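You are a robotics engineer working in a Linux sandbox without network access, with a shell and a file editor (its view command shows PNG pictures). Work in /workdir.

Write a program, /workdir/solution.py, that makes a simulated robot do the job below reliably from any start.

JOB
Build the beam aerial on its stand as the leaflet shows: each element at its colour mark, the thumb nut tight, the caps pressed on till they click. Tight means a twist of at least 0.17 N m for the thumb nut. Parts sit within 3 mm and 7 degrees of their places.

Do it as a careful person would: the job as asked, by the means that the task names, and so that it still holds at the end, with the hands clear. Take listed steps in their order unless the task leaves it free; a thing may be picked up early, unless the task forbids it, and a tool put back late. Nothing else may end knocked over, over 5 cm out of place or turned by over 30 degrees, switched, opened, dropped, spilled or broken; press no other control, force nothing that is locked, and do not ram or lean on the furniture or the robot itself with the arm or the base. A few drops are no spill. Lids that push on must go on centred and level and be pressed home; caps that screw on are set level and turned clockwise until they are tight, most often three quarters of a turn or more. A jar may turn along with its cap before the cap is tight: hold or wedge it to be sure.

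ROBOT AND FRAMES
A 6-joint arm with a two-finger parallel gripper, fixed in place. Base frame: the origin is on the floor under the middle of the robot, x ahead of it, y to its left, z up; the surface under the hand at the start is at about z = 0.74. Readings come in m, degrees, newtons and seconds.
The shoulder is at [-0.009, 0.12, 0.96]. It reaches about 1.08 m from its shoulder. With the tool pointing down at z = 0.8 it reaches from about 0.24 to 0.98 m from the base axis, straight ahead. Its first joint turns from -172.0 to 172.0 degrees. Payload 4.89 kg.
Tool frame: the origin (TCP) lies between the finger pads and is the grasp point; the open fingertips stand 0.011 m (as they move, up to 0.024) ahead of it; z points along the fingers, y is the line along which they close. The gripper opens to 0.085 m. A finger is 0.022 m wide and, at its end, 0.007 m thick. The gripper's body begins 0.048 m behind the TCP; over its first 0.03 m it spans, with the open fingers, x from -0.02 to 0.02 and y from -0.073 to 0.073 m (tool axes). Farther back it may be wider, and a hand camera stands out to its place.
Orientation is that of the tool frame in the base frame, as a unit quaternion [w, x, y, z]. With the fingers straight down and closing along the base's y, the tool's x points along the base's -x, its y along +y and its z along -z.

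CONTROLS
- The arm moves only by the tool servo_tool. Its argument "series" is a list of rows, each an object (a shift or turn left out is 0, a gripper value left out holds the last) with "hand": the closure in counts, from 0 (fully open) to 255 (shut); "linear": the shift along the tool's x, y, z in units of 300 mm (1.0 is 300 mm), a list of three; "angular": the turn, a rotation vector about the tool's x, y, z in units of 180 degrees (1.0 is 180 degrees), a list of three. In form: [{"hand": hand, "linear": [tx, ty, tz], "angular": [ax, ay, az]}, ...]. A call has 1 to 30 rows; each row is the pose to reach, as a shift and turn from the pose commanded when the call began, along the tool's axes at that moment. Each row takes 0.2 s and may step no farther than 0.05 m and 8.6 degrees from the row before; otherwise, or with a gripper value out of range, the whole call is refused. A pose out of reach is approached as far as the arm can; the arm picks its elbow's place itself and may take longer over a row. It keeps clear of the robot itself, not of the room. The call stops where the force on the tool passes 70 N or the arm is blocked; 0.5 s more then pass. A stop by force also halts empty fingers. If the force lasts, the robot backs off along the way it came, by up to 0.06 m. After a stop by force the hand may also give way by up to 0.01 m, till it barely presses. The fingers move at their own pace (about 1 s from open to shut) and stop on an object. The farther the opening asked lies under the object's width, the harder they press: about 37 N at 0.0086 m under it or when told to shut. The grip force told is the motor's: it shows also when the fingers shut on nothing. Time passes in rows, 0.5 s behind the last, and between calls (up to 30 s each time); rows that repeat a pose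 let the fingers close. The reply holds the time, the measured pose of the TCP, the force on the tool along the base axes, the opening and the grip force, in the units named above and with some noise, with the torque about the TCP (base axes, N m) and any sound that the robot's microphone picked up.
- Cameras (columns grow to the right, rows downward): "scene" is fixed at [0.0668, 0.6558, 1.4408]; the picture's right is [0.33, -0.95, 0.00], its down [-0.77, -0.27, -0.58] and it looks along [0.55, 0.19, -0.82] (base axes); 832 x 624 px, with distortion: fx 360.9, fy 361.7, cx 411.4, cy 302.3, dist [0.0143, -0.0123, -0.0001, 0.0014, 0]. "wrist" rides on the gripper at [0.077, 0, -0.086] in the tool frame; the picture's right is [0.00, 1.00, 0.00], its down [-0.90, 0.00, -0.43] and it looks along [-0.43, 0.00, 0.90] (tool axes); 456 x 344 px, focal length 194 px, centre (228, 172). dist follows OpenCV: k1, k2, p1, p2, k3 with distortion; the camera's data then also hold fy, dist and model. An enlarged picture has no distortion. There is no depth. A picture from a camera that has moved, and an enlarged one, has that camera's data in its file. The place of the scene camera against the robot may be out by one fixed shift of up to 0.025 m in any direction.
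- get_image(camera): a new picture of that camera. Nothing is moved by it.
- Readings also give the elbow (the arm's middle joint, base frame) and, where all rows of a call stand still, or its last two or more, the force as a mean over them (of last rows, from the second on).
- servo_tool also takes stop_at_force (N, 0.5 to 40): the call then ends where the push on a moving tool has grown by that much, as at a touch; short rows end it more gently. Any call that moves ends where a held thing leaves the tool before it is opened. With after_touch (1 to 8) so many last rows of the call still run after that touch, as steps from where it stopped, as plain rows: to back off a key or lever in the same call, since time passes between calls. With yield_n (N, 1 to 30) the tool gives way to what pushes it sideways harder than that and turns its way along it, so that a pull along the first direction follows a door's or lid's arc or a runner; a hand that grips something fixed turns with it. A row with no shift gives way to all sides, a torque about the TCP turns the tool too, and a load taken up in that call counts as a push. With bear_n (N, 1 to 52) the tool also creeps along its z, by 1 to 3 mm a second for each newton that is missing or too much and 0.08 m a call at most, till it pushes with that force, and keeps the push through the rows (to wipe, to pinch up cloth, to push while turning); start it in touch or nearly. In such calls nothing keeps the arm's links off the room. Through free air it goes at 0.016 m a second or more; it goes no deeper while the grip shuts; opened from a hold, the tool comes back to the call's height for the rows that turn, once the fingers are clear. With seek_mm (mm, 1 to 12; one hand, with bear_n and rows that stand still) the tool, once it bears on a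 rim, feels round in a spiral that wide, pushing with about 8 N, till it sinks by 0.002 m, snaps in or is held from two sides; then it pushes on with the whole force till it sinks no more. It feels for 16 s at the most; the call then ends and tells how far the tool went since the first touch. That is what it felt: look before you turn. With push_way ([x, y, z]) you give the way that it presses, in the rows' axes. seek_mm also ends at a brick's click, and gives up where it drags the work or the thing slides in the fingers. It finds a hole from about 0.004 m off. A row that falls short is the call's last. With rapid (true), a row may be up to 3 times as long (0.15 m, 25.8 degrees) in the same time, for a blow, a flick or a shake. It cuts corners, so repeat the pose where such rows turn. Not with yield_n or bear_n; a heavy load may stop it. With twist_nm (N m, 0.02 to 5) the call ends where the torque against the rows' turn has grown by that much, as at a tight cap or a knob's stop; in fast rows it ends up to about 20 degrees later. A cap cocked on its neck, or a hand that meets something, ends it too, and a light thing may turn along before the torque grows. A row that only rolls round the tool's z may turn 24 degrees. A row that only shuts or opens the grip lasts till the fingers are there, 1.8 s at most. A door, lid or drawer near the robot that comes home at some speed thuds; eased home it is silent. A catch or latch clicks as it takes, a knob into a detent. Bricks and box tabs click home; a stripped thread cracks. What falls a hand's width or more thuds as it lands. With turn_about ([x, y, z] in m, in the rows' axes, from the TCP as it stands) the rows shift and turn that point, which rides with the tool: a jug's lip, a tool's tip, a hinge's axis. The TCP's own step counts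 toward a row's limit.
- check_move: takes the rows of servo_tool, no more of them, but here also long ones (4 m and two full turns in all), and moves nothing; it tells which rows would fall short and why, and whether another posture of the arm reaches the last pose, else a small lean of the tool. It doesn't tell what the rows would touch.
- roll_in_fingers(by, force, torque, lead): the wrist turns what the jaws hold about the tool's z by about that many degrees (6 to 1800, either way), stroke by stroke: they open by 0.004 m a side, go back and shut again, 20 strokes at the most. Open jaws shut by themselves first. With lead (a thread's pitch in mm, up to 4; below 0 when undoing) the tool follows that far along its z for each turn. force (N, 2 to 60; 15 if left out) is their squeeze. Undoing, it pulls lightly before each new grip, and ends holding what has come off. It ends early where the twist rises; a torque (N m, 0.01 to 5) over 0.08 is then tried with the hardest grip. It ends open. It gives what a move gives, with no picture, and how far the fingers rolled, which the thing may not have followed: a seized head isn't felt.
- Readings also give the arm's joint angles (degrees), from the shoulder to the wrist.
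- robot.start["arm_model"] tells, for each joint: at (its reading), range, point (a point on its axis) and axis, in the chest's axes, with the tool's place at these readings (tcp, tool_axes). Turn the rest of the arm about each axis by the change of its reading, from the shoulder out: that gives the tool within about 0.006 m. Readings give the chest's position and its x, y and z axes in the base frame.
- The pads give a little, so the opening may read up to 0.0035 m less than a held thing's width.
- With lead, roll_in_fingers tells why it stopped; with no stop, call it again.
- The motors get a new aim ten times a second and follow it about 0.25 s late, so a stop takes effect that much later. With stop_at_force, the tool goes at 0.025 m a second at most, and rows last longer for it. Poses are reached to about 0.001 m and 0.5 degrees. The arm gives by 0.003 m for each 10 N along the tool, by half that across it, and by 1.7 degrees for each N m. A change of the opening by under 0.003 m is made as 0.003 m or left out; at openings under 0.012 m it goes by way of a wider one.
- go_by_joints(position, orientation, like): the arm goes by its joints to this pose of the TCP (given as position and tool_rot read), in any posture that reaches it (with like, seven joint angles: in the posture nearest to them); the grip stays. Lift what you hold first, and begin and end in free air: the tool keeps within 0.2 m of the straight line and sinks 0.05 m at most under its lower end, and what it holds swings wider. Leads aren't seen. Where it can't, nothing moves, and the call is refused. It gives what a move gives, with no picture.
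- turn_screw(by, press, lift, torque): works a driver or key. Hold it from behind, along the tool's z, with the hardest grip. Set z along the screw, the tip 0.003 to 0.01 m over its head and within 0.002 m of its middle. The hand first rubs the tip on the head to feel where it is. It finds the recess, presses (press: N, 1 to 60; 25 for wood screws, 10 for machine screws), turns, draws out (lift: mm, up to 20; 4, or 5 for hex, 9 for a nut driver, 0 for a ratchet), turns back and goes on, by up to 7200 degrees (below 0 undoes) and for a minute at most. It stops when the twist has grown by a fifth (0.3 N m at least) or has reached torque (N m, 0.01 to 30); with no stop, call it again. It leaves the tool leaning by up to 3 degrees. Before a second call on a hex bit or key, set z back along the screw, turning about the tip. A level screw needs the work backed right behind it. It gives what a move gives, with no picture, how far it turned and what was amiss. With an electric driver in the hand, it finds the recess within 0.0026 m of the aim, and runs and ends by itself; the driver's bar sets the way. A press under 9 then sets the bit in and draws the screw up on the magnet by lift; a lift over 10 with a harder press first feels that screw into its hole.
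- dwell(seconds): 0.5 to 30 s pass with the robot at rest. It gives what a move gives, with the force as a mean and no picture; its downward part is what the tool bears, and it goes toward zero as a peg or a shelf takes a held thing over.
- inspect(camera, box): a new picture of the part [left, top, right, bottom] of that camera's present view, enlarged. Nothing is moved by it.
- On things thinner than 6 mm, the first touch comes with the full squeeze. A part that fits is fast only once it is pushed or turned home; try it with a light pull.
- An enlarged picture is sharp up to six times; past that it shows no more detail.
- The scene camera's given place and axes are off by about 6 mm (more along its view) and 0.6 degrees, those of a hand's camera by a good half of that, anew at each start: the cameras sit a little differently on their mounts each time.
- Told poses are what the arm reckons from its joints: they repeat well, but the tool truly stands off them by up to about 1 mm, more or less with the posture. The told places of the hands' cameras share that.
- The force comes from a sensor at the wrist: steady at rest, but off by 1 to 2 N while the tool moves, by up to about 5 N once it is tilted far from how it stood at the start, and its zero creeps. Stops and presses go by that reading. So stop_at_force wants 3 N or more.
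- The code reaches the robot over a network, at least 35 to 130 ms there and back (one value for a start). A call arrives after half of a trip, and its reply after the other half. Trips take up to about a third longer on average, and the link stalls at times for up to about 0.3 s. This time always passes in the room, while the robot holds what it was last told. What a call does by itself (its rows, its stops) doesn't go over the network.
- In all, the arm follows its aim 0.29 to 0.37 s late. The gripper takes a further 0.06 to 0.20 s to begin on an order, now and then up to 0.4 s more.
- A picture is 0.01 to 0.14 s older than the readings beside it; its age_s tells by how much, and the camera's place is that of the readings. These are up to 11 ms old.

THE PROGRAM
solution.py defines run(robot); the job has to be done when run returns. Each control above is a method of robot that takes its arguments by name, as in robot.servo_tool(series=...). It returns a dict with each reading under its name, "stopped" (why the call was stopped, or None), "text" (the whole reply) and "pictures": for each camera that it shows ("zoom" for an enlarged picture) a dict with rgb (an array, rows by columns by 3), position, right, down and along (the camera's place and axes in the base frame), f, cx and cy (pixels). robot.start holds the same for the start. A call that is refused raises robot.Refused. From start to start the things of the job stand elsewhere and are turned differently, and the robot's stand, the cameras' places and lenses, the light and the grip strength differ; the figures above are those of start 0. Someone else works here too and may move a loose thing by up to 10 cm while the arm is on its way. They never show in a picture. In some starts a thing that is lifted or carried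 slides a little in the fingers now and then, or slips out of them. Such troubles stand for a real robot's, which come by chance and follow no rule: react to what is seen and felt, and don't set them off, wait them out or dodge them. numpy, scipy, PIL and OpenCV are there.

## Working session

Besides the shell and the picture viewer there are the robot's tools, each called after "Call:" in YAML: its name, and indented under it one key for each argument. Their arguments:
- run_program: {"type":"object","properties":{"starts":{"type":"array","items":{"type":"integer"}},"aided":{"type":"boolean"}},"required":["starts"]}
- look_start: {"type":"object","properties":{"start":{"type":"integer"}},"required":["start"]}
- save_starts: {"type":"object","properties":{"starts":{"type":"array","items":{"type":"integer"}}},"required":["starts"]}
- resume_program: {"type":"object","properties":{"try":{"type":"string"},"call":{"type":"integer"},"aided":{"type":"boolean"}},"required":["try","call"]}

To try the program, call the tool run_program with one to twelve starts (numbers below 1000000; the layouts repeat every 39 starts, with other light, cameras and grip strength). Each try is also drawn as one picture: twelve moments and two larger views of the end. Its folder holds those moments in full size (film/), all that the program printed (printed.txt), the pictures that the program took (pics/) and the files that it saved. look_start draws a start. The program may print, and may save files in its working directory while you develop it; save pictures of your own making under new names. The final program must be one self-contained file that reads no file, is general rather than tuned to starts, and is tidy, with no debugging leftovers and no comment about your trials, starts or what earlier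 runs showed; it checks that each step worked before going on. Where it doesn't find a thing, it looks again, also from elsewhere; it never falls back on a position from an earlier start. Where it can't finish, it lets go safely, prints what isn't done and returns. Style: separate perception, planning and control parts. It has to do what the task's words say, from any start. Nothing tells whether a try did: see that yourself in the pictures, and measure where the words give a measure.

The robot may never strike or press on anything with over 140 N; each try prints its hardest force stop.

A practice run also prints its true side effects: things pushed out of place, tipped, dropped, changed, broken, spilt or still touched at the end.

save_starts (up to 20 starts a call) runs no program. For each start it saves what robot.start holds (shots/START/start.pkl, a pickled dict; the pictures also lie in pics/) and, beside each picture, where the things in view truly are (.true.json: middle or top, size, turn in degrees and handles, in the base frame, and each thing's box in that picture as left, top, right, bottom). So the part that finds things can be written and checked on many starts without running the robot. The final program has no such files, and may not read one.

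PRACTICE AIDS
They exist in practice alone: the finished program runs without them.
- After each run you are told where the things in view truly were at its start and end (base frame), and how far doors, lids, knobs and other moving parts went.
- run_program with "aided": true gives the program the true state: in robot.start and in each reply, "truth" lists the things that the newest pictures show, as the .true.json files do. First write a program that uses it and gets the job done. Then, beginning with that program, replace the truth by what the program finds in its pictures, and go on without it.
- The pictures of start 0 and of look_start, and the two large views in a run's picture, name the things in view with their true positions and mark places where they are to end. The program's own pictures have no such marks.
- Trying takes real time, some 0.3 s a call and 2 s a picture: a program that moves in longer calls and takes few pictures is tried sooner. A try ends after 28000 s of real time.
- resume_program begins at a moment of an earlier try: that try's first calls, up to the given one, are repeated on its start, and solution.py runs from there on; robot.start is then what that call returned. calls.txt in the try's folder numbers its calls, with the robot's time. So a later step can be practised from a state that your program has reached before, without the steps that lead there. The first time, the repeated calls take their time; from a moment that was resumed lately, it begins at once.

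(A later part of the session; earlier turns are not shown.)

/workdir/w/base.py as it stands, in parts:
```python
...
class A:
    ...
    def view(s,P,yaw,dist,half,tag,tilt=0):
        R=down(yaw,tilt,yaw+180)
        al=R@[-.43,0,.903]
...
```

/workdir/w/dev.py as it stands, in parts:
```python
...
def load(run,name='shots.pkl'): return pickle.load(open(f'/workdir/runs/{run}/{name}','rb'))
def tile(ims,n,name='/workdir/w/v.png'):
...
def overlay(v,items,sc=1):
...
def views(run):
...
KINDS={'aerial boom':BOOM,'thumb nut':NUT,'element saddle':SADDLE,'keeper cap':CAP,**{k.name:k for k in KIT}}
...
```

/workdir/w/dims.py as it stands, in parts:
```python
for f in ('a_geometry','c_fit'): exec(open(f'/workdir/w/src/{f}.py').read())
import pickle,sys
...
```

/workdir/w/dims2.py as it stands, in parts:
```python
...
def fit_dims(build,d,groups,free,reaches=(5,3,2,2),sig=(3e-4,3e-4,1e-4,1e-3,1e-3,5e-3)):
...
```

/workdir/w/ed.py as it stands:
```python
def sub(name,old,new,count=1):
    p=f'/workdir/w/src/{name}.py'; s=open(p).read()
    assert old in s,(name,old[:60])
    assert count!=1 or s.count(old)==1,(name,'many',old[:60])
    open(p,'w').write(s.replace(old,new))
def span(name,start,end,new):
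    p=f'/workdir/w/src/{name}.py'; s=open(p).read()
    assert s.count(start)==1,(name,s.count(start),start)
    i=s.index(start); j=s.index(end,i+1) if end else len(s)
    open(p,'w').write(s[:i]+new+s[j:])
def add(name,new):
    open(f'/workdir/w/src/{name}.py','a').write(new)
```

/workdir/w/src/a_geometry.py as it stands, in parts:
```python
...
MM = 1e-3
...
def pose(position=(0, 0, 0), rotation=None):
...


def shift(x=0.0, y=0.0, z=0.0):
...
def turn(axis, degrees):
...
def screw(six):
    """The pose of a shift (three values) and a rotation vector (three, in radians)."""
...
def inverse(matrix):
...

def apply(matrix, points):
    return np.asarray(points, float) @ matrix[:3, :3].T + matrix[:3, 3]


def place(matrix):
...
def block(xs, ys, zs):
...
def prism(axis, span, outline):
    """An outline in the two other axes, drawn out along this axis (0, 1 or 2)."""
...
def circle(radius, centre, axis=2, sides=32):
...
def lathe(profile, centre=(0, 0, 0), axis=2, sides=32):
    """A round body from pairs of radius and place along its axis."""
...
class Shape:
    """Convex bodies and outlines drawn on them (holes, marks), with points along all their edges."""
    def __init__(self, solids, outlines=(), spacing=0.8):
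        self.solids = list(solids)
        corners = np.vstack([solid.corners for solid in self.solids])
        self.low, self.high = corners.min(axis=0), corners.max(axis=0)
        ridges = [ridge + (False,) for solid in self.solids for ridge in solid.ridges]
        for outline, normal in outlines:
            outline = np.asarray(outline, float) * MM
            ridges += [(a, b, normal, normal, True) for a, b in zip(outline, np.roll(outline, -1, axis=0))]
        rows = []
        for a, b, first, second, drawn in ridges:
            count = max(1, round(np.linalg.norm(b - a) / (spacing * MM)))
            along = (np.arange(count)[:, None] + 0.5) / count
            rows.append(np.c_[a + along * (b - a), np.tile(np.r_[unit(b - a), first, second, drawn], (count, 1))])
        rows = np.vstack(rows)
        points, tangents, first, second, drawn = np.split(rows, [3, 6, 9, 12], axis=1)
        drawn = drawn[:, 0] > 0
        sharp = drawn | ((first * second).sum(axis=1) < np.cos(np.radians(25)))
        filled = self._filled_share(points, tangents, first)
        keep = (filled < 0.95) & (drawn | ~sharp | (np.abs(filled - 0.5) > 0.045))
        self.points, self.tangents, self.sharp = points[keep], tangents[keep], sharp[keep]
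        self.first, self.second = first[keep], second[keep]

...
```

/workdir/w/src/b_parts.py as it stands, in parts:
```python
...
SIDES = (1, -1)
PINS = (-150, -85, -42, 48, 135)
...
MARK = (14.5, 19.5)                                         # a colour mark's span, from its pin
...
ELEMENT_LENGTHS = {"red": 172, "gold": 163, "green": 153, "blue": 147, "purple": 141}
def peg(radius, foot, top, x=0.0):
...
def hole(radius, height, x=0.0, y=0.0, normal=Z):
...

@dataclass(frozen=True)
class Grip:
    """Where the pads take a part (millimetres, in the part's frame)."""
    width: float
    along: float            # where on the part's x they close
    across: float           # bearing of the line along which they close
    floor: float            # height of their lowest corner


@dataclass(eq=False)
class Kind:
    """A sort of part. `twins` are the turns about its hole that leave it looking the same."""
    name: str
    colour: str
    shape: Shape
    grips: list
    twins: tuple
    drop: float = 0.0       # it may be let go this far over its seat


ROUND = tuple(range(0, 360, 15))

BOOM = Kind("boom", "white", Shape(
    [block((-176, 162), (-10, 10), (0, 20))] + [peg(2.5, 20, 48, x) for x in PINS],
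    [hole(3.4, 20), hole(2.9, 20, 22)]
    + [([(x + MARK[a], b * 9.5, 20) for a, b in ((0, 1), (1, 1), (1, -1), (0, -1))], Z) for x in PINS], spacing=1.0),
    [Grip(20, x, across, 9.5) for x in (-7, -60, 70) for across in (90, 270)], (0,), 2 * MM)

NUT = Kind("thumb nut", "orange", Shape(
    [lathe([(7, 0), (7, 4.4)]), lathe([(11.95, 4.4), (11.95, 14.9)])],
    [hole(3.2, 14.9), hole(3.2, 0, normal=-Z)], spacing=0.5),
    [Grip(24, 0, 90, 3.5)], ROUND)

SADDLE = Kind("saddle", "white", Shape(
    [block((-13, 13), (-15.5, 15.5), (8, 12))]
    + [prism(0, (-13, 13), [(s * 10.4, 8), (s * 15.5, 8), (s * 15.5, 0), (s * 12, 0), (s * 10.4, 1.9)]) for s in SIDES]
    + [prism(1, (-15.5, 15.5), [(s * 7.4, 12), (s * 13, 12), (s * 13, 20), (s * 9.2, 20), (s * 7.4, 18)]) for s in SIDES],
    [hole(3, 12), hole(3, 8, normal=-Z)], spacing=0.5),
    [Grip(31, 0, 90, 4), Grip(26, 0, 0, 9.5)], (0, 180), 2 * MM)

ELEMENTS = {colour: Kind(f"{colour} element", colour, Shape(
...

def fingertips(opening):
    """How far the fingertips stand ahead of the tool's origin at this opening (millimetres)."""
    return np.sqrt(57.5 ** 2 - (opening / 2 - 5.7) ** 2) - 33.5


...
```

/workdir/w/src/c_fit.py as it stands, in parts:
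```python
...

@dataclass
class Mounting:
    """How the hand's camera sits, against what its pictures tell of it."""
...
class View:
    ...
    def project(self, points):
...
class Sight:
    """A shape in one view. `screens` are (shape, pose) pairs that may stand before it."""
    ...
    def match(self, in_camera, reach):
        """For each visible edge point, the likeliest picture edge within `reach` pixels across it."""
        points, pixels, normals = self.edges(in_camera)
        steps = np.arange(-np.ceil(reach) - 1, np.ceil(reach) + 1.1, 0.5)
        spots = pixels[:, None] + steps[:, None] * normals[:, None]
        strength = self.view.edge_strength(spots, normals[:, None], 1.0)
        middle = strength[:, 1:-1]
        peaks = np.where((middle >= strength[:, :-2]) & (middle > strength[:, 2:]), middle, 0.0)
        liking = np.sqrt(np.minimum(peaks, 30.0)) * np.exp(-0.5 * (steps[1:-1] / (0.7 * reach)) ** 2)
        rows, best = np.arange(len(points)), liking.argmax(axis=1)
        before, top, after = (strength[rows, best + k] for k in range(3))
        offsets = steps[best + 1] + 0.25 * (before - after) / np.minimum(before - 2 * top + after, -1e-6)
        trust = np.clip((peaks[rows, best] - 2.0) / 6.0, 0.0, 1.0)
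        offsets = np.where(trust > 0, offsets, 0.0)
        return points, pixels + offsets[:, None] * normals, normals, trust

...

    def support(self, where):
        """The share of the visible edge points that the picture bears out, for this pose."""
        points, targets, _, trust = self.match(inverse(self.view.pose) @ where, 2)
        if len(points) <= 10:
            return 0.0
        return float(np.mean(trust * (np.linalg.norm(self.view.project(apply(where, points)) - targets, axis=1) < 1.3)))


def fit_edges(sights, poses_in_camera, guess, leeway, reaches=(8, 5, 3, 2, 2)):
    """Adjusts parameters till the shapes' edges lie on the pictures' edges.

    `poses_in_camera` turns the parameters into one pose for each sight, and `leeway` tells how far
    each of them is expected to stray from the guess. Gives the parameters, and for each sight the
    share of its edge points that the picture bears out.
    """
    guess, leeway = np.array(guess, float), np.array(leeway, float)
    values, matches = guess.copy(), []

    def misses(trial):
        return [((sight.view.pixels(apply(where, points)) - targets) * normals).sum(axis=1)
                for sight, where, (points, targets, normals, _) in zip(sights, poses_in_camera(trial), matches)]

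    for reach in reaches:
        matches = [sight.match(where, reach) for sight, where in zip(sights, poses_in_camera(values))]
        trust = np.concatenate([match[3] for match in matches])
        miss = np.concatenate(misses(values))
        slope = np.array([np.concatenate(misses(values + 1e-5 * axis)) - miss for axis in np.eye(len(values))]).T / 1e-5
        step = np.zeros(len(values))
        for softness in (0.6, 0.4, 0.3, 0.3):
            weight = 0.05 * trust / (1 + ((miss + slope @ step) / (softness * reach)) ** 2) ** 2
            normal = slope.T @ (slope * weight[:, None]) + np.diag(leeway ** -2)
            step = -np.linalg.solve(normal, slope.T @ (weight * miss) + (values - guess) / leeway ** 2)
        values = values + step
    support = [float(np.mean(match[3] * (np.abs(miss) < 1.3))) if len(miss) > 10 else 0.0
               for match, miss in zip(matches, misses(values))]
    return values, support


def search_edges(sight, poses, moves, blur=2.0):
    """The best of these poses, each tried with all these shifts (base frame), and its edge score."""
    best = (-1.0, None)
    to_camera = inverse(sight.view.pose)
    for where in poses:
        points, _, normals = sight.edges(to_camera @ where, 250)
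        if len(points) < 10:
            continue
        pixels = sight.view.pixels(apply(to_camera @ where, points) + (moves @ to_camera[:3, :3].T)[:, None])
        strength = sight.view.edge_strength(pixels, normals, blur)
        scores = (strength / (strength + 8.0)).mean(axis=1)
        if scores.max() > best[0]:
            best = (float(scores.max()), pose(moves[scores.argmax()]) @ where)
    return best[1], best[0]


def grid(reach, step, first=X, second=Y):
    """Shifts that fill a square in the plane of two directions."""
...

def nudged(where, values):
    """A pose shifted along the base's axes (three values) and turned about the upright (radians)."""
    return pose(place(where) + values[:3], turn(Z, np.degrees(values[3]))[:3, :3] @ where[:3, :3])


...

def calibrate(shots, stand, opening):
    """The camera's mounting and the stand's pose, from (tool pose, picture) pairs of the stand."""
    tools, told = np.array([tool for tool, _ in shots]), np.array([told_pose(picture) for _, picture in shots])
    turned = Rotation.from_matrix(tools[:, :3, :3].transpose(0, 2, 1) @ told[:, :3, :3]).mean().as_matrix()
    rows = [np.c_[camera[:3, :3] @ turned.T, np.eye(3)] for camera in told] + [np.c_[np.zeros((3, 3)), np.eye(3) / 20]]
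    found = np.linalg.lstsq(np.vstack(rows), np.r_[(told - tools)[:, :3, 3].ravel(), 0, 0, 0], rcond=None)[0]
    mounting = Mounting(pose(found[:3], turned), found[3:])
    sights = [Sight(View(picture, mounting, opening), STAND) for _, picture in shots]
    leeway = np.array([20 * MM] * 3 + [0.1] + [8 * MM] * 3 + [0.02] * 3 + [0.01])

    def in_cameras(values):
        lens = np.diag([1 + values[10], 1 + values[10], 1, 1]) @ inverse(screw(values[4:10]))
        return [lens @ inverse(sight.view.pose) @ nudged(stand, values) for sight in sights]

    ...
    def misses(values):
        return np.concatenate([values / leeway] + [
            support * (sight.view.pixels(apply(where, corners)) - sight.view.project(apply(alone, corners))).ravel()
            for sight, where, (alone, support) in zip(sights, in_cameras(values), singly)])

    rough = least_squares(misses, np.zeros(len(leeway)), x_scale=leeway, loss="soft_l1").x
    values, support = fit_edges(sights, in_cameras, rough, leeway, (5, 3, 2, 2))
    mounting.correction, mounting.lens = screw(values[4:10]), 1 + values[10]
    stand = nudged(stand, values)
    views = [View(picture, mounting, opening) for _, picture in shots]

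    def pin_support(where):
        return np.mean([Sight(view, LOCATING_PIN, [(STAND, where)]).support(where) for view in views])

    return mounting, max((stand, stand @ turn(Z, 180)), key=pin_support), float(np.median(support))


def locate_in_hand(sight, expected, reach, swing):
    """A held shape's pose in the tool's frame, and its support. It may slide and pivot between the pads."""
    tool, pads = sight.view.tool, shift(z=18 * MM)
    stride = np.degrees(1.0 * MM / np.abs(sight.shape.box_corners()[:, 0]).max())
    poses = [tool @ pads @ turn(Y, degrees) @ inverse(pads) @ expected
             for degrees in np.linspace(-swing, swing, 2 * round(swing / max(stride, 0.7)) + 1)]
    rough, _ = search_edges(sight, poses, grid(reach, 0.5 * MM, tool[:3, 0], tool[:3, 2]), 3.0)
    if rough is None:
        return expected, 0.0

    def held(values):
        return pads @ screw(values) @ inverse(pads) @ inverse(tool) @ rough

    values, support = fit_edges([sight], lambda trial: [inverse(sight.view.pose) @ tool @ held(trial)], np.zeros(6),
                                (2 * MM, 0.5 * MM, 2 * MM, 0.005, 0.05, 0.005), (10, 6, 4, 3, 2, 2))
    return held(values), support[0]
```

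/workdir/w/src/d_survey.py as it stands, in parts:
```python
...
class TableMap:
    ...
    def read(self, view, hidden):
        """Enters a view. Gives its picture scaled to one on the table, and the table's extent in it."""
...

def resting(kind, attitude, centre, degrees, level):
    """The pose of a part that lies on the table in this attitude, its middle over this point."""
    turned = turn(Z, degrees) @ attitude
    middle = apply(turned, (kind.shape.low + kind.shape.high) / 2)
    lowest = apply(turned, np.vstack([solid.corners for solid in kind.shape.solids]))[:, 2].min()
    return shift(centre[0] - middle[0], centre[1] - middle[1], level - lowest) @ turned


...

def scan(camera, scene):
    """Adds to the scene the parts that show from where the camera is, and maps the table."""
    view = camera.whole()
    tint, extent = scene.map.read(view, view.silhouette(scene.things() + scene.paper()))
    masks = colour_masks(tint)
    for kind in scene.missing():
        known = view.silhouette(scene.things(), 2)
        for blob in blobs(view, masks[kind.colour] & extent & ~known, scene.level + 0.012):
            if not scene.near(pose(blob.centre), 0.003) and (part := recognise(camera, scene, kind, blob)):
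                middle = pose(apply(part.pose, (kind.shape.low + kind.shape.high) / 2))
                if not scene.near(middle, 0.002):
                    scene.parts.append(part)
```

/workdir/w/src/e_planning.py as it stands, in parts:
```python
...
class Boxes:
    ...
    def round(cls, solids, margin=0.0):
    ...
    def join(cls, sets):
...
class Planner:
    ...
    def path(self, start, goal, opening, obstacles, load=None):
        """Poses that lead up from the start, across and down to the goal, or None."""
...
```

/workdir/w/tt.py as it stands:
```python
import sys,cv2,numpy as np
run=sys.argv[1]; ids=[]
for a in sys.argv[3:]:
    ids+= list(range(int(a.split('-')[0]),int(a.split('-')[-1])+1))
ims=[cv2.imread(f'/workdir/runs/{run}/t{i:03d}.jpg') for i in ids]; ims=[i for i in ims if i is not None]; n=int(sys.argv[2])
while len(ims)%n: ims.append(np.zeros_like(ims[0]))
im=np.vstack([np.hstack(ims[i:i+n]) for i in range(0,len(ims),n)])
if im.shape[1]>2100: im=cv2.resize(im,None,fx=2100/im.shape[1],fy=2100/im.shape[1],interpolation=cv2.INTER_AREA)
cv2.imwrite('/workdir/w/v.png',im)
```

```bash
cd /workdir; grep -n "recognise boom\|grasp boom" runs/014_start4/log.txt; python w/tt.py 014_start4 3 3 52 53 54 55 47 && echo ok
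```

```text
6:recognise boom [0.2277 0.4949 0.7403] 0.710 <t003>
29:recognise boom [0.2373 0.4827 0.7403] 0.420 <t026>
134:grasp boom 20 30 0.499 [ 0.  0. -1.] -70.122
137:grasp boom 20 30 0.488 [ 0.  0. -1.] -68.451
140:grasp boom 20 30 0.485 [ 0.  0. -1.] -67.984
ok
```

View /workdir/w/v.png

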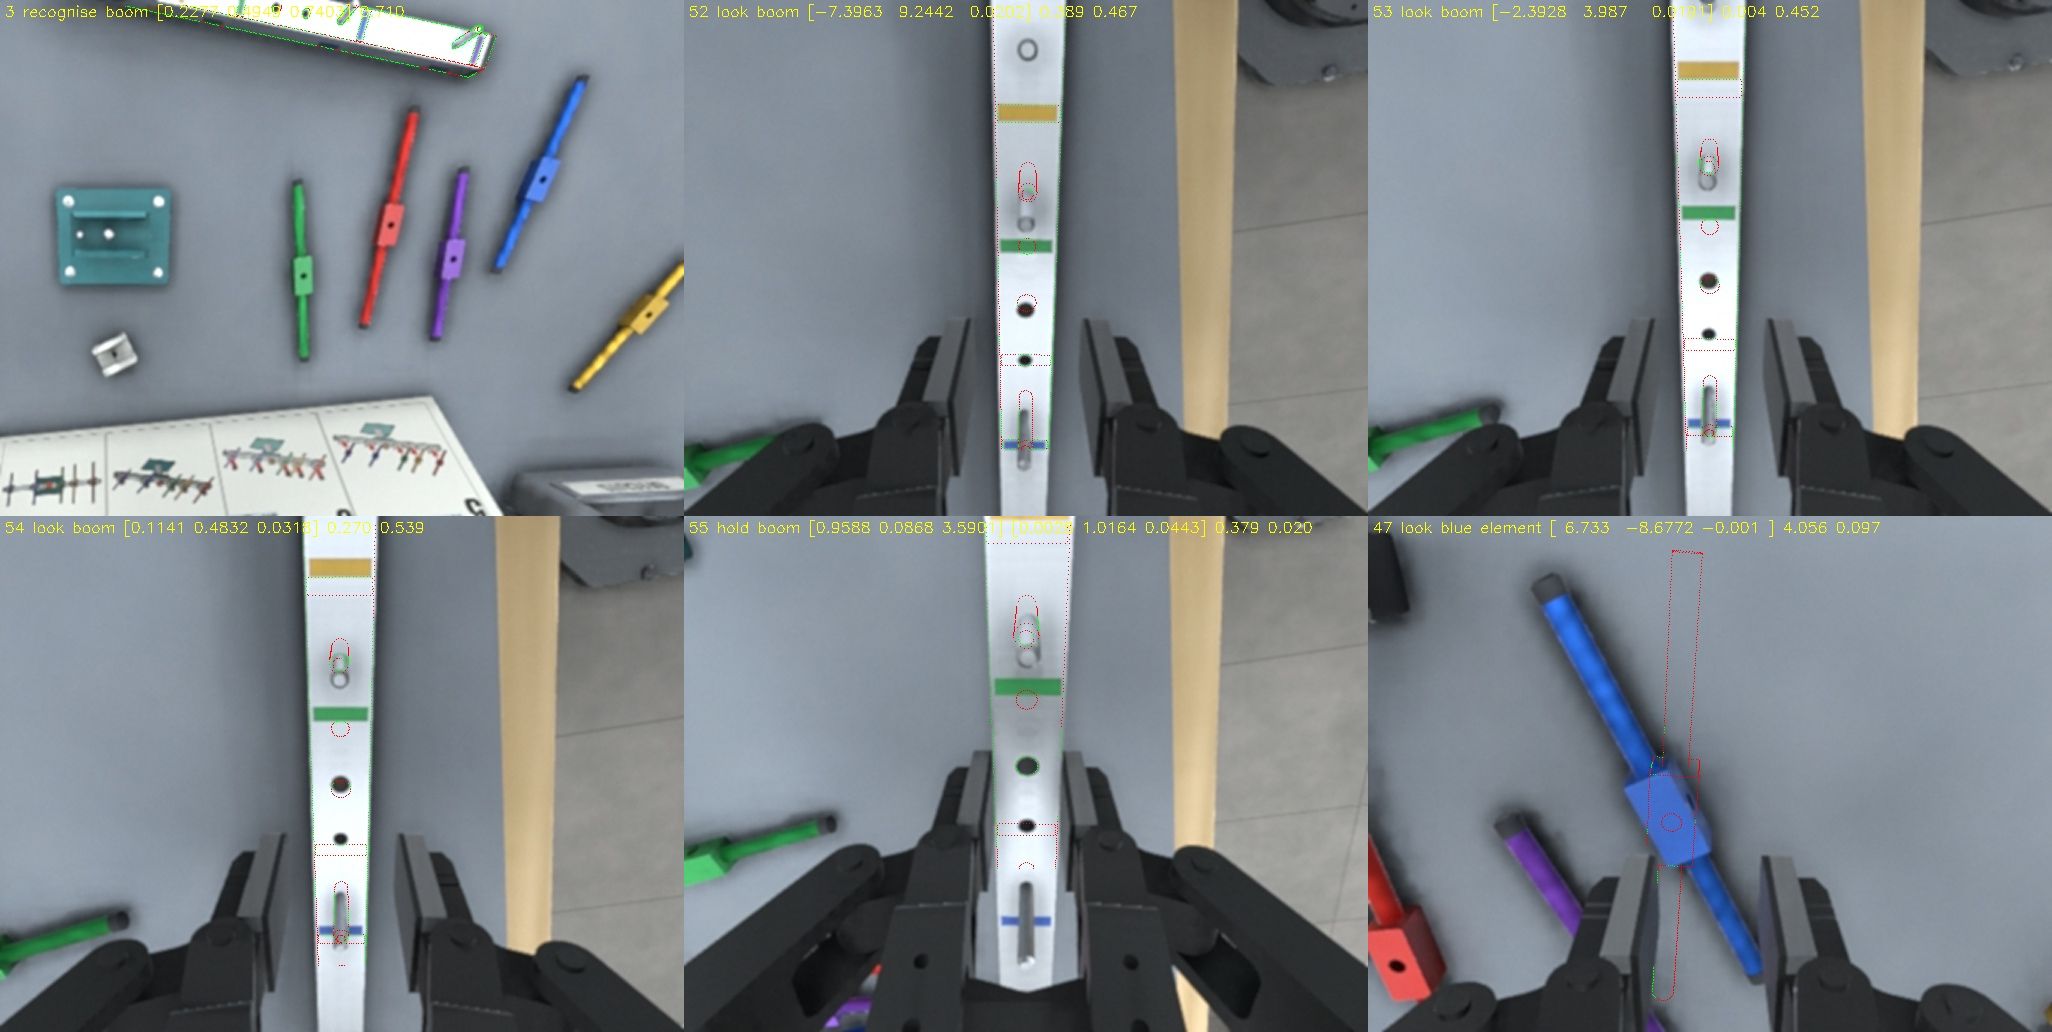

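```bash
cd /workdir; cp -r w/src w/src_old1; python - <<'E'
import sys; sys.path.insert(0,'w')
from ed import *
span('b_parts','@dataclass(frozen=True)\nclass Grip','def fingertips','''@dataclass(frozen=True)
class Grip:
    """Where the pads take a part (millimetres, in the part's frame)."""
    width: float
    centre: tuple           # a point that has to lie between the pads
    across: int             # the axis along which they close
    bite: float             # how far the fingertips go past that point, at the most
    cost: float = 0.0


@dataclass(eq=False)
class Kind:
    """A sort of part."""
    name: str
    colour: str
    shape: Shape
    twins: tuple            # the turns about its hole that leave it looking the same
    tumbles: list           # the attitudes, other than upright, in which it can lie
    grips: list             # with these it can be put on the aerial
    other_grips: list       # with these it can only be moved or turned over

    @property
    def attitudes(self):
        return [pose(), *self.tumbles]

    @property
    def is_long(self):
        return self.shape.sides.max() > 0.1


ROUND = tuple(range(0, 360, 15))

BOOM = Kind(
    "boom", "white",
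    Shape([block((-176, 162), (-10, 10), (0, 20))] + [peg(2.5, 20, 48, x) for x in PINS],
          [hole(radius, z, x, normal=up) for radius, x in ((3.4, 0), (2.9, 22)) for z, up in ((20, Z), (0, -Z))]
          + [([(x + MARK[a], b * 9.5, 20) for a, b in ((0, 1), (1, 1), (1, -1), (0, -1))], Z) for x in PINS], 1.0),
    (0,), [turn(X, 90), turn(X, -90)],
    [Grip(20, (x, 0, 15), 1, 7, abs(x + 7) / 25) for x in (-7, -63, 70)],
    [Grip(5, (-42, 0, 38), 0, 8, 1), Grip(5, (48, 0, 38), 0, 8, 3)]
    + [Grip(20, (x, 0, 10), 2, 7, abs(x + 7) / 25) for x in (-7, -63, 70)])

NUT = Kind(
    "thumb nut", "orange",
    Shape([lathe([(7, 0), (7, 4.4)]), lathe([(11.95, 4.4), (11.95, 14.9)])],
          [hole(3.2, 14.9), hole(3.2, 0, normal=-Z)], 0.5),
    ROUND, [turn(X, 90), turn(X, 180)], [Grip(24, (0, 0, 10), 0, 6.5)], [Grip(24, (0, 0, 7.5), 0, 4, 0.5)])

SADDLE = Kind(
    "saddle", "white",
    Shape([block((-13, 13), (-15.5, 15.5), (8, 12))]
          + [prism(0, (-13, 13), [(s * 10.4, 8), (s * 15.5, 8), (s * 15.5, 0), (s * 12, 0), (s * 10.4, 1.9)])
             for s in SIDES]
          + [prism(1, (-15.5, 15.5), [(s * 7.4, 12), (s * 13, 12), (s * 13, 20), (s * 9.2, 20), (s * 7.4, 18)])
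             for s in SIDES],
          [hole(3, 12), hole(3, 8, normal=-Z)], 0.5),
    (0, 180), [turn(X, 90), turn(Y, 90), turn(X, 180)],
    [Grip(31, (0, 0, 9), 1, 5.5), Grip(26, (0, 0, 13), 0, 4, 0.3)], [])

ELEMENTS = {colour: Kind(
    f"{colour} element", colour,
    Shape([block((-7, 7), (-15, 15), (0, 14)), lathe([(3.8, -length / 2), (3.8, length / 2)], (0, 0, 7), axis=1)],
          [hole(2.85, 14), hole(2.85, 0, normal=-Z)], 0.7),
    (0, 180), [turn(Y, 90)], [Grip(14, (0, 0, 9), 0, 5)],
    [Grip(14, (0, 0, 7), 2, 4)] + [Grip(30, (x, 0, 12), 1, 1.8, 4) for x in (-5, 5)]
    + [Grip(7.5, (0, s * y, 7), across, 4.5, y / 20) for s in SIDES for y in (30, 58) for across in (0, 2)])
    for colour, length in ELEMENT_LENGTHS.items()}

CAP = Kind(
    "cap", "black", Shape([lathe([(8.47, 0), (8.47, 14), (6.5, 16.5)])], [hole(3.2, 0, normal=-Z)], 0.5),
    ROUND, [turn(X, 90), turn(X, 180)], [Grip(17, (0, 0, 10), 0, 6.5)], [Grip(17, (0, 0, 5), 0, 6.5, 0.5)])

KIT = {BOOM: 1, **{kind: 1 for kind in ELEMENTS.values()}, NUT: 1, SADDLE: 5, CAP: 5}


@dataclass(eq=False)
class Part:
    kind: Kind
    pose: np.ndarray
    mounted: bool = False
    in_hand: np.ndarray = None      # while it is held, its pose in the tool's frame

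    @property
    def middle(self):
        return apply(self.pose, self.kind.shape.middle)


def resting(kind, attitude, centre, degrees, level):
    """The pose of a part that lies in this attitude on a level plane, its middle over this point."""
    turned = turn(Z, degrees) @ attitude
    middle = apply(turned, kind.shape.middle)
    lowest = apply(turned, kind.shape.corners)[:, 2].min()
    return shift(centre[0] - middle[0], centre[1] - middle[1], level - lowest) @ turned


''')
sub('a_geometry','''        corners = np.vstack([solid.corners for solid in self.solids])
        self.low, self.high = corners.min(axis=0), corners.max(axis=0)
''','''        self.corners = np.vstack([solid.corners for solid in self.solids])
        self.low, self.high = self.corners.min(axis=0), self.corners.max(axis=0)
        self.middle, self.sides = (self.low + self.high) / 2, self.high - self.low
''')
sub('a_geometry','''def apply(matrix, points):''','''def about(frame, move):
    """A move that is given in this frame's axes and about its origin, as one of the outer frame."""
    return frame @ move @ inverse(frame)


def apply(matrix, points):''')
sub('c_fit','trust = np.clip((peaks[rows, best] - 2.0) / 6.0, 0.0, 1.0)','trust = np.clip((peaks[rows, best] - FAINT) / (CLEAR - FAINT), 0.0, 1.0)')
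sub('c_fit','''@dataclass
class Mounting:''','''FAINT, CLEAR = 1.0, 4.0     # edge strengths: no more than grain, and beyond doubt


@dataclass
class Mounting:''')
span('c_fit','    def support(self, where):','def fit_edges','''    def support(self, where):
        """The share of the visible edges that the picture bears out, for this pose."""
        points, targets, normals, trust = self.match(inverse(self.view.pose) @ where, 2)
        if len(points) <= 10:
            return 0.0
        close = np.linalg.norm(self.view.project(apply(where, points)) - targets, axis=1) < 1.3
        return float(edge_weights(normals) @ (trust * close))


def edge_weights(normals):
    """Weights that sum to one. A point counts for less the more points lie on edges that run the same way."""
    weights = 1 / ((np.abs(normals @ normals.T) > 0.965).mean(axis=1) + 0.1)
    return weights / weights.sum()


''')
sub('c_fit','''    support = [float(np.mean(match[3] * (np.abs(miss) < 1.3))) if len(miss) > 10 else 0.0
''','''    support = [float(edge_weights(match[2]) @ (match[3] * (np.abs(miss) < 1.3))) if len(miss) > 10 else 0.0
''')
sub('c_fit','scores = (strength / (strength + 8.0)).mean(axis=1)','scores = (strength / (strength + 8.0)) @ edge_weights(normals)')
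span('c_fit','def nudged','def calibrate','''def refine(sight, rough, frame, leeway, reaches=(8, 5, 3, 2, 2)):
    """A shape's pose and support, fitted by shifts along and turns (radians) about this frame's axes."""
    to_frame, in_frame = inverse(sight.view.pose) @ frame, inverse(frame) @ rough
    values, support = fit_edges([sight], lambda trial: [to_frame @ screw(trial) @ in_frame], np.zeros(6),
                                np.maximum(leeway, 1e-6), reaches)
    return frame @ screw(values) @ in_frame, support[0]


def locate(sight, guess, reach, swing, rise=0.3 * MM, tilt=0.0):
    """Where a resting shape is, within `reach` and `swing` degrees of the guess, and its support."""
    middle = pose(apply(guess, sight.shape.middle))
    pixel = max(apply(inverse(sight.view.pose), place(middle))[2], 0.05) / sight.view.focal
    blur = np.ceil(max(2.0, reach / 12 / pixel))
    stride = np.degrees(4 * blur * pixel / sight.shape.sides.max())
    turns = np.linspace(-swing, swing, 2 * round(swing / stride) + 1) if swing > stride / 2 else [0.0]
    poses = [about(middle, turn(Z, degrees)) @ guess for degrees in turns]
    rough, _ = search_edges(sight, poses, grid(reach, blur * pixel), blur)
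    if rough is None:
        return guess, 0.0
    return refine(sight, rough, pose(apply(rough, sight.shape.middle)),
                  (5 * MM, 5 * MM, rise, tilt, tilt, 0.1 if swing else 0))


def locate_upright(sight, guess, heights, play, pivot=0.0):
    """Where a shape is that may have slid up or down, and pivoted about its y by some degrees; and its support."""
    turns = np.linspace(-pivot, pivot, 2 * round(pivot / 0.4) + 1)
    middle = guess @ pose(sight.shape.middle)
    rough, _ = search_edges(sight, [about(middle, turn(Y, degrees)) @ guess for degrees in turns],
                            np.arange(*heights, 0.3 * MM)[:, None] * Z, 3.0)
    if rough is None:
        return guess, 0.0
    return refine(sight, rough, rough @ pose(sight.shape.middle), (play, play, 2 * MM, 0, 0.03 * (pivot > 0), 20 * play))


''')
s=open('w/src/c_fit.py').read()
s=s[:s.index('\n\ndef locate_in_hand')]
s=s.replace('''    def in_cameras(values):
''','''    def moved(values):
        return pose(values[:3]) @ stand @ turn(Z, np.degrees(values[3]))

    def in_cameras(values):
''').replace('@ nudged(stand, values) for','@ moved(values) for').replace('stand = nudged(stand, values)','stand = moved(values)')
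open('w/src/c_fit.py','w').write(s)
span('d_survey','def resting(','def scan(','''def identify(sight, kind, centre, reach, level, lengthwise):
    """The resting pose near this point that fits a part best, and its support.

    `lengthwise` is the bearing of a long part. The other attitudes are tried unless upright is beyond doubt.
    """
    found = []
    for attitude in kind.attitudes:
        on_end = abs(attitude[2, 2]) > 0.5
        if kind.is_long:
            first, swing = lengthwise - 90 * kind.shape.sides.argmax(), 7
        else:
            first, swing = 0, 0 if on_end and kind.twins is ROUND else 90
        for half in (0,) if 180 in kind.twins and (on_end or kind.is_long) else (0, 180):
            found.append(locate(sight, resting(kind, attitude, centre, first + half, level), reach, swing))
    return found


''')
E
cat > w/bench.py <<'E'
exec(open('/workdir/w/dev.py').read())
import re
rng=np.random.default_rng(0); ims=[]
only=sys.argv[1]
for r in sys.argv[2:]:
    level=load(r,'scene.pkl')['stand'][2,3]
    for i,d in views(r).items():
        w=d['words']
        if not w.startswith('sample') or not re.search(only,w): continue
        m=re.match(r'sample (.*) \[(.*)\] (\d+) (\S+) (\S+)',w); k=KINDS[m[1]]; c=np.array(eval(m[2]))+rng.normal(0,0.002,3); tilt=int(m[3]); yaw=float(m[4])
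        t=time.time(); best=None
        hints=[yaw+90*k.shape.sides.argmax()+2] if not tilt or not k.is_long else [yaw+2,yaw+92]
        f=max((identify(Sight(d['view'],k.shape),k,c,0.012,level,h) for h in hints),key=lambda f:max(s for _,s in f))
        T,s=max(f,key=lambda x:x[1]); got=round(np.degrees(np.arccos(np.clip(T[2,2],-1,1))))
        print(r[-2:],i,k.name[:8],m[5][:4],tilt,'OK ' if abs(got-tilt)<10 else 'BAD',' '.join(f'{s:.2f}' for _,s in f),f'{time.time()-t:.1f}s')
        if abs(got-tilt)>10 or s<0.55: ims.append(overlay(d['view'],[(k.shape,T)]))
if ims: tile(ims[:12],4)
E
python w/bench.py . 014_start1 014_start4
```

```text
t1 47 boom 0.38 0 OK  0.74 0.46 0.29 0.44 0.42 0.28 0.9s
t1 48 boom 0.17 0 OK  0.68 0.43 0.27 0.36 0.38 0.35 0.8s
t1 49 boom 0.17 0 OK  0.77 0.40 0.28 0.34 0.34 0.29 0.8s
t1 50 saddle 0.38 0 OK  0.81 0.22 0.28 0.26 0.20 0.23 1.6s
t1 51 saddle 0.17 0 OK  0.90 0.09 0.24 0.13 0.25 0.41 3.3s
t1 52 saddle 0.17 0 OK  0.78 0.25 0.27 0.25 0.25 0.27 2.9s
t1 53 red elem 0.38 0 OK  0.85 0.74 0.4s
t1 54 red elem 0.17 0 OK  0.97 0.85 0.3s
t1 55 red elem 0.17 0 OK  0.87 0.81 0.3s
t1 56 saddle 0.38 0 OK  0.87 0.25 0.27 0.24 0.24 0.36 1.6s
t1 57 saddle 0.17 0 OK  0.84 0.25 0.25 0.19 0.15 0.19 3.2s
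t1 58 saddle 0.17 0 OK  0.86 0.18 0.21 0.23 0.23 0.41 2.7s
t1 59 gold ele 0.38 0 OK  0.84 0.76 0.2s
t1 60 saddle 0.17 90 OK  0.11 0.28 0.14 0.86 0.16 0.10 3.3s
t1 61 saddle 0.17 90 OK  0.09 0.13 0.10 0.85 0.22 0.12 3.5s
t1 62 green el 0.17 0 OK  0.79 0.66 0.2s
t1 63 saddle 0.17 180 OK  0.20 0.15 0.10 0.12 0.22 0.82 2.8s
t1 64 saddle 0.17 180 OK  0.40 0.24 0.25 0.23 0.14 0.81 2.6s
t1 65 blue ele 0.38 0 OK  0.89 0.80 0.2s
t1 66 blue ele 0.17 0 OK  0.85 0.83 0.2s
t1 67 saddle 0.17 0 OK  0.94 0.28 0.15 0.22 0.35 0.19 2.8s
t1 68 saddle 0.17 0 OK  0.86 0.17 0.14 0.16 0.13 0.22 3.4s
t1 69 purple e 0.38 0 OK  0.82 0.74 0.2s
t1 70 purple e 0.17 0 OK  0.80 0.68 0.3s
t1 71 purple e 0.17 0 OK  0.79 0.70 0.2s
t1 72 thumb nu 0.17 90 OK  0.20 0.45 0.57 0.19 0.8s
t1 73 thumb nu 0.17 90 OK  0.16 0.46 0.61 0.19 0.9s
t1 74 cap 0.17 0 OK  0.73 0.24 0.18 0.42 0.5s
t1 75 cap 0.17 0 OK  0.73 0.39 0.36 0.39 0.5s
t1 76 cap 0.38 0 OK  0.77 0.45 0.41 0.61 0.3s
t1 77 cap 0.17 0 OK  0.64 0.20 0.24 0.39 0.6s
t1 78 cap 0.17 0 OK  0.91 0.29 0.29 0.55 0.5s
t1 79 cap 0.38 90 OK  0.32 0.43 0.69 0.38 0.3s
t1 80 cap 0.17 90 OK  0.19 0.27 0.65 0.23 0.6s
t1 81 cap 0.17 90 OK  0.13 0.39 0.61 0.27 0.7s
t1 82 cap 0.38 90 OK  0.44 0.73 0.73 0.43 0.3s
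t1 83 cap 0.17 90 OK  0.24 0.64 0.64 0.30 0.6s
t1 84 cap 0.17 90 OK  0.24 0.61 0.61 0.13 0.6s
t4 61 boom 0.17 0 OK  0.75 0.34 0.31 0.40 0.38 0.30 0.8s
t4 62 boom 0.17 0 OK  0.77 0.47 0.36 0.23 0.27 0.33 0.7s
t4 63 saddle 0.38 90 OK  0.24 0.23 0.24 0.26 0.86 0.18 1.7s
t4 64 saddle 0.17 90 OK  0.13 0.41 0.17 0.15 0.87 0.13 2.8s
t4 65 saddle 0.17 90 OK  0.09 0.30 0.20 0.21 0.73 0.13 3.1s
t4 66 red elem 0.38 90 OK  0.75 0.83 0.6s
t4 67 red elem 0.17 90 OK  0.73 0.88 0.4s
t4 68 red elem 0.17 90 OK  0.79 0.91 0.6s
t4 69 saddle 0.38 180 OK  0.30 0.26 0.22 0.20 0.23 0.73 1.6s
t4 70 saddle 0.17 180 OK  0.38 0.20 0.13 0.20 0.25 0.88 3.4s
t4 71 saddle 0.17 180 OK  0.15 0.11 0.16 0.11 0.17 0.83 2.8s
t4 72 gold ele 0.38 0 OK  0.88 0.77 0.3s
t4 73 gold ele 0.17 0 OK  0.95 0.81 0.3s
t4 74 gold ele 0.17 0 OK  0.92 0.81 0.3s
t4 75 saddle 0.17 0 OK  0.83 0.33 0.33 0.21 0.39 0.25 2.9s
t4 76 saddle 0.17 0 OK  0.94 0.21 0.19 0.27 0.12 0.44 3.4s
t4 77 green el 0.38 90 OK  0.72 0.86 0.7s
t4 78 green el 0.17 90 OK  0.69 0.83 0.4s
t4 79 green el 0.17 90 OK  0.70 0.76 0.8s
t4 80 saddle 0.38 90 OK  0.29 0.33 0.56 0.90 0.45 0.27 1.7s
t4 81 saddle 0.17 90 OK  0.11 0.13 0.35 0.87 0.27 0.15 2.5s
t4 82 saddle 0.17 90 OK  0.28 0.07 0.20 0.81 0.16 0.15 3.1s
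t4 83 blue ele 0.38 90 OK  0.26 0.27 0.7s
t4 84 blue ele 0.17 90 BAD 0.32 0.31 0.5s
t4 85 blue ele 0.17 90 BAD 0.32 0.25 0.5s
t4 86 saddle 0.38 180 OK  0.38 0.22 0.19 0.20 0.32 0.83 1.8s
t4 87 saddle 0.17 180 OK  0.47 0.13 0.13 0.11 0.22 0.92 3.2s
t4 88 saddle 0.17 180 OK  0.14 0.10 0.12 0.19 0.20 0.95 3.0s
t4 89 purple e 0.38 90 OK  0.69 0.75 0.8s
t4 90 purple e 0.17 90 OK  0.62 0.69 0.7s
t4 91 purple e 0.17 90 OK  0.66 0.73 0.8s
t4 92 thumb nu 0.17 0 OK  0.82 0.30 0.27 0.30 0.8s
t4 93 thumb nu 0.17 0 OK  0.85 0.20 0.24 0.22 0.9s
t4 94 cap 0.38 0 OK  0.79 0.38 0.48 0.57 0.3s
t4 95 cap 0.17 0 OK  0.66 0.27 0.36 0.46 0.5s
t4 96 cap 0.17 0 OK  0.79 0.29 0.16 0.44 0.7s
t4 97 cap 0.38 88 OK  0.39 0.50 0.50 0.36 0.4s
t4 98 cap 0.17 88 OK  0.21 0.60 0.57 0.22 0.5s
t4 99 cap 0.17 88 OK  0.21 0.60 0.40 0.21 0.6s
t4 100 cap 0.38 0 OK  0.81 0.44 0.43 0.61 0.3s
t4 101 cap 0.17 0 OK  0.65 0.23 0.23 0.45 0.4s
t4 102 cap 0.17 0 OK  0.70 0.22 0.15 0.37 0.5s
t4 103 cap 0.38 0 OK  0.83 0.39 0.42 0.59 0.3s
t4 104 cap 0.17 0 OK  0.66 0.26 0.24 0.38 0.4s
t4 105 cap 0.17 0 OK  0.80 0.34 0.34 0.37 0.5s
```

```bash
cd /workdir; cat > w/t12.py <<'E'
__name__='x'
exec(open('/workdir/w/dims2.py').read())
V=views('014_start1'); level=load('014_start1','scene.pkl')['stand'][2,3]; G=[]
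import re
for i in (72,73):
    d=V[i]; c=np.array(eval(re.search(r'\[(.*?)\]',d['words'])[1])); T,s=max(identify(Sight(d['view'],NUT.shape),NUT,c,0.012,level,0),key=lambda x:x[1]); G.append(dict(view=d['view'],T=T))
nut=lambda g:Shape([lathe([(g.rb,0),(g.rb,g.z0)]),lathe([(g.r,g.z0),(g.r,g.z1)])],[(circle(3.2,(0,0,g.z1)),Z)],0.5)
d,Ts=fit_dims(nut,dict(rb=7,z0=4.4,z1=14.9,r=11.95),G,['rb','r','z0','z1'],reaches=(8,5,3,2),sig=(1e-3,1e-3,1e-3,1e-2,1e-2,1e-2))
ims=[overlay(g['view'],[(NUT.shape,g['T'])],2)[150:550,250:700] for g in G]
G=[]
for r,ids in (('014_start1',(80,81,83,84)),('014_start4',(98,99))):
  V=views(r); level=load(r,'scene.pkl')['stand'][2,3]
  for i in ids:
    d=V[i]; c=np.array(eval(re.search(r'\[(.*?)\]',d['words'])[1])); T,s=max(identify(Sight(d['view'],CAP.shape),CAP,c,0.012,level,0),key=lambda x:x[1]); G.append(dict(view=d['view'],T=T))
cap=lambda g:Shape([lathe([(g.r,0),(g.r,g.z0),(g.r2,g.z1)])],[hole(g.rh,0,normal=-Z)],0.5)
fit_dims(cap,dict(r=8.47,z0=14,r2=6.5,z1=16.5,rh=3.2),G,['r','z0','r2','z1','rh'],sig=(1e-3,1e-3,2e-4,1e-2,1e-2,1e-2))
ims+=[overlay(g['view'],[(CAP.shape,g['T'])],2)[150:550,250:700] for g in G]
tile(ims,4)
E
python w/t12.py
```

```text
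2 support 0.79 rb=6.99(0.18) r=12.11(0.14) z0=4.06(0.13) z1=14.92(0.15)
6 support 0.7 r=8.32(0.04) z0=14.02(0.12) r2=6.03(0.36) z1=16.61(0.21) rh=3.29(0.21)
```

```bash
cd /workdir; python - <<'E'
exec(open('/workdir/w/dev.py').read())
c=load('013_start39','calls.pkl')
print({k:v for k,v in c[325][2].items() if k not in('truth','pictures','text')})
print([ {k:v for k,v in x[2].items() if k in('stopped','fingers rolled','strokes')} for x in c if x[0]=='roll_in_fingers'])
print(c[0][2]['arm_model']['range'], c[0][2]['arm_model']['at'])
ims=[]
V=views('014_start4')
for i in (67,68,78,79,84,85,90,91,73,74):
    d=V[i]; v=d['view']; import re; cc=np.array(eval(re.search(r'\[(.*?)\]',d['words'])[1])); u=np.round(v.project(cc)).astype(int)
    ims.append(cv2.resize(v.rgb[u[1]-40:u[1]+40,u[0]-40:u[0]+40,::-1],None,fx=5,fy=5,interpolation=cv2.INTER_CUBIC))
tile(ims,5)
E
```

```text
{'stopped': None, 'time_s': 685.5, 'position': [0.3608, 0.5809, 0.8717], 'tool_rot': [-0.001, -0.382, 0.924, -0.004], 'ft_force': [-0.7, 0.9, -0.1], 'mean force': [-0.94, 0.66, 0.18], 'ft_torque': [-0.12, -0.11, 0.0], 'opening': 0.0275, 'grip_force': 0.0, 'joint angles': [50.9, 30.1, 0.0, 92.9, 122.7, 90.2, 6.0], 'elbow': [0.1889, 0.17, 1.328], "joints allow a turn about the tool's z of": [170.0, -180.0], 'chest position': [-0.0, 0.0001, 0.9601], 'chest axes': [[1.0, 0.0, 0.0], [0.0, 1.0, 0.0], [0.0, 0.0, 1.0]], 'heard': 'snap'}
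[{'stopped': None, 'fingers rolled': 1050.0, 'strokes': 7}, {'stopped': None, 'fingers rolled': 900.0, 'strokes': 6}, {'stopped': 'the twist at the wrist rose to the torque asked for', 'fingers rolled': 240.0, 'strokes': 4}]
[[-170.0, 170.0], [-95.0, 112.0], [0.0, 0.0], [2.0, 164.0], [-66.0, 273.0], [-170.0, 170.0], [-175.0, 175.0]] [2.95, -0.47, 0.0, 97.05, 96.6, 90.0, 2.94]
```

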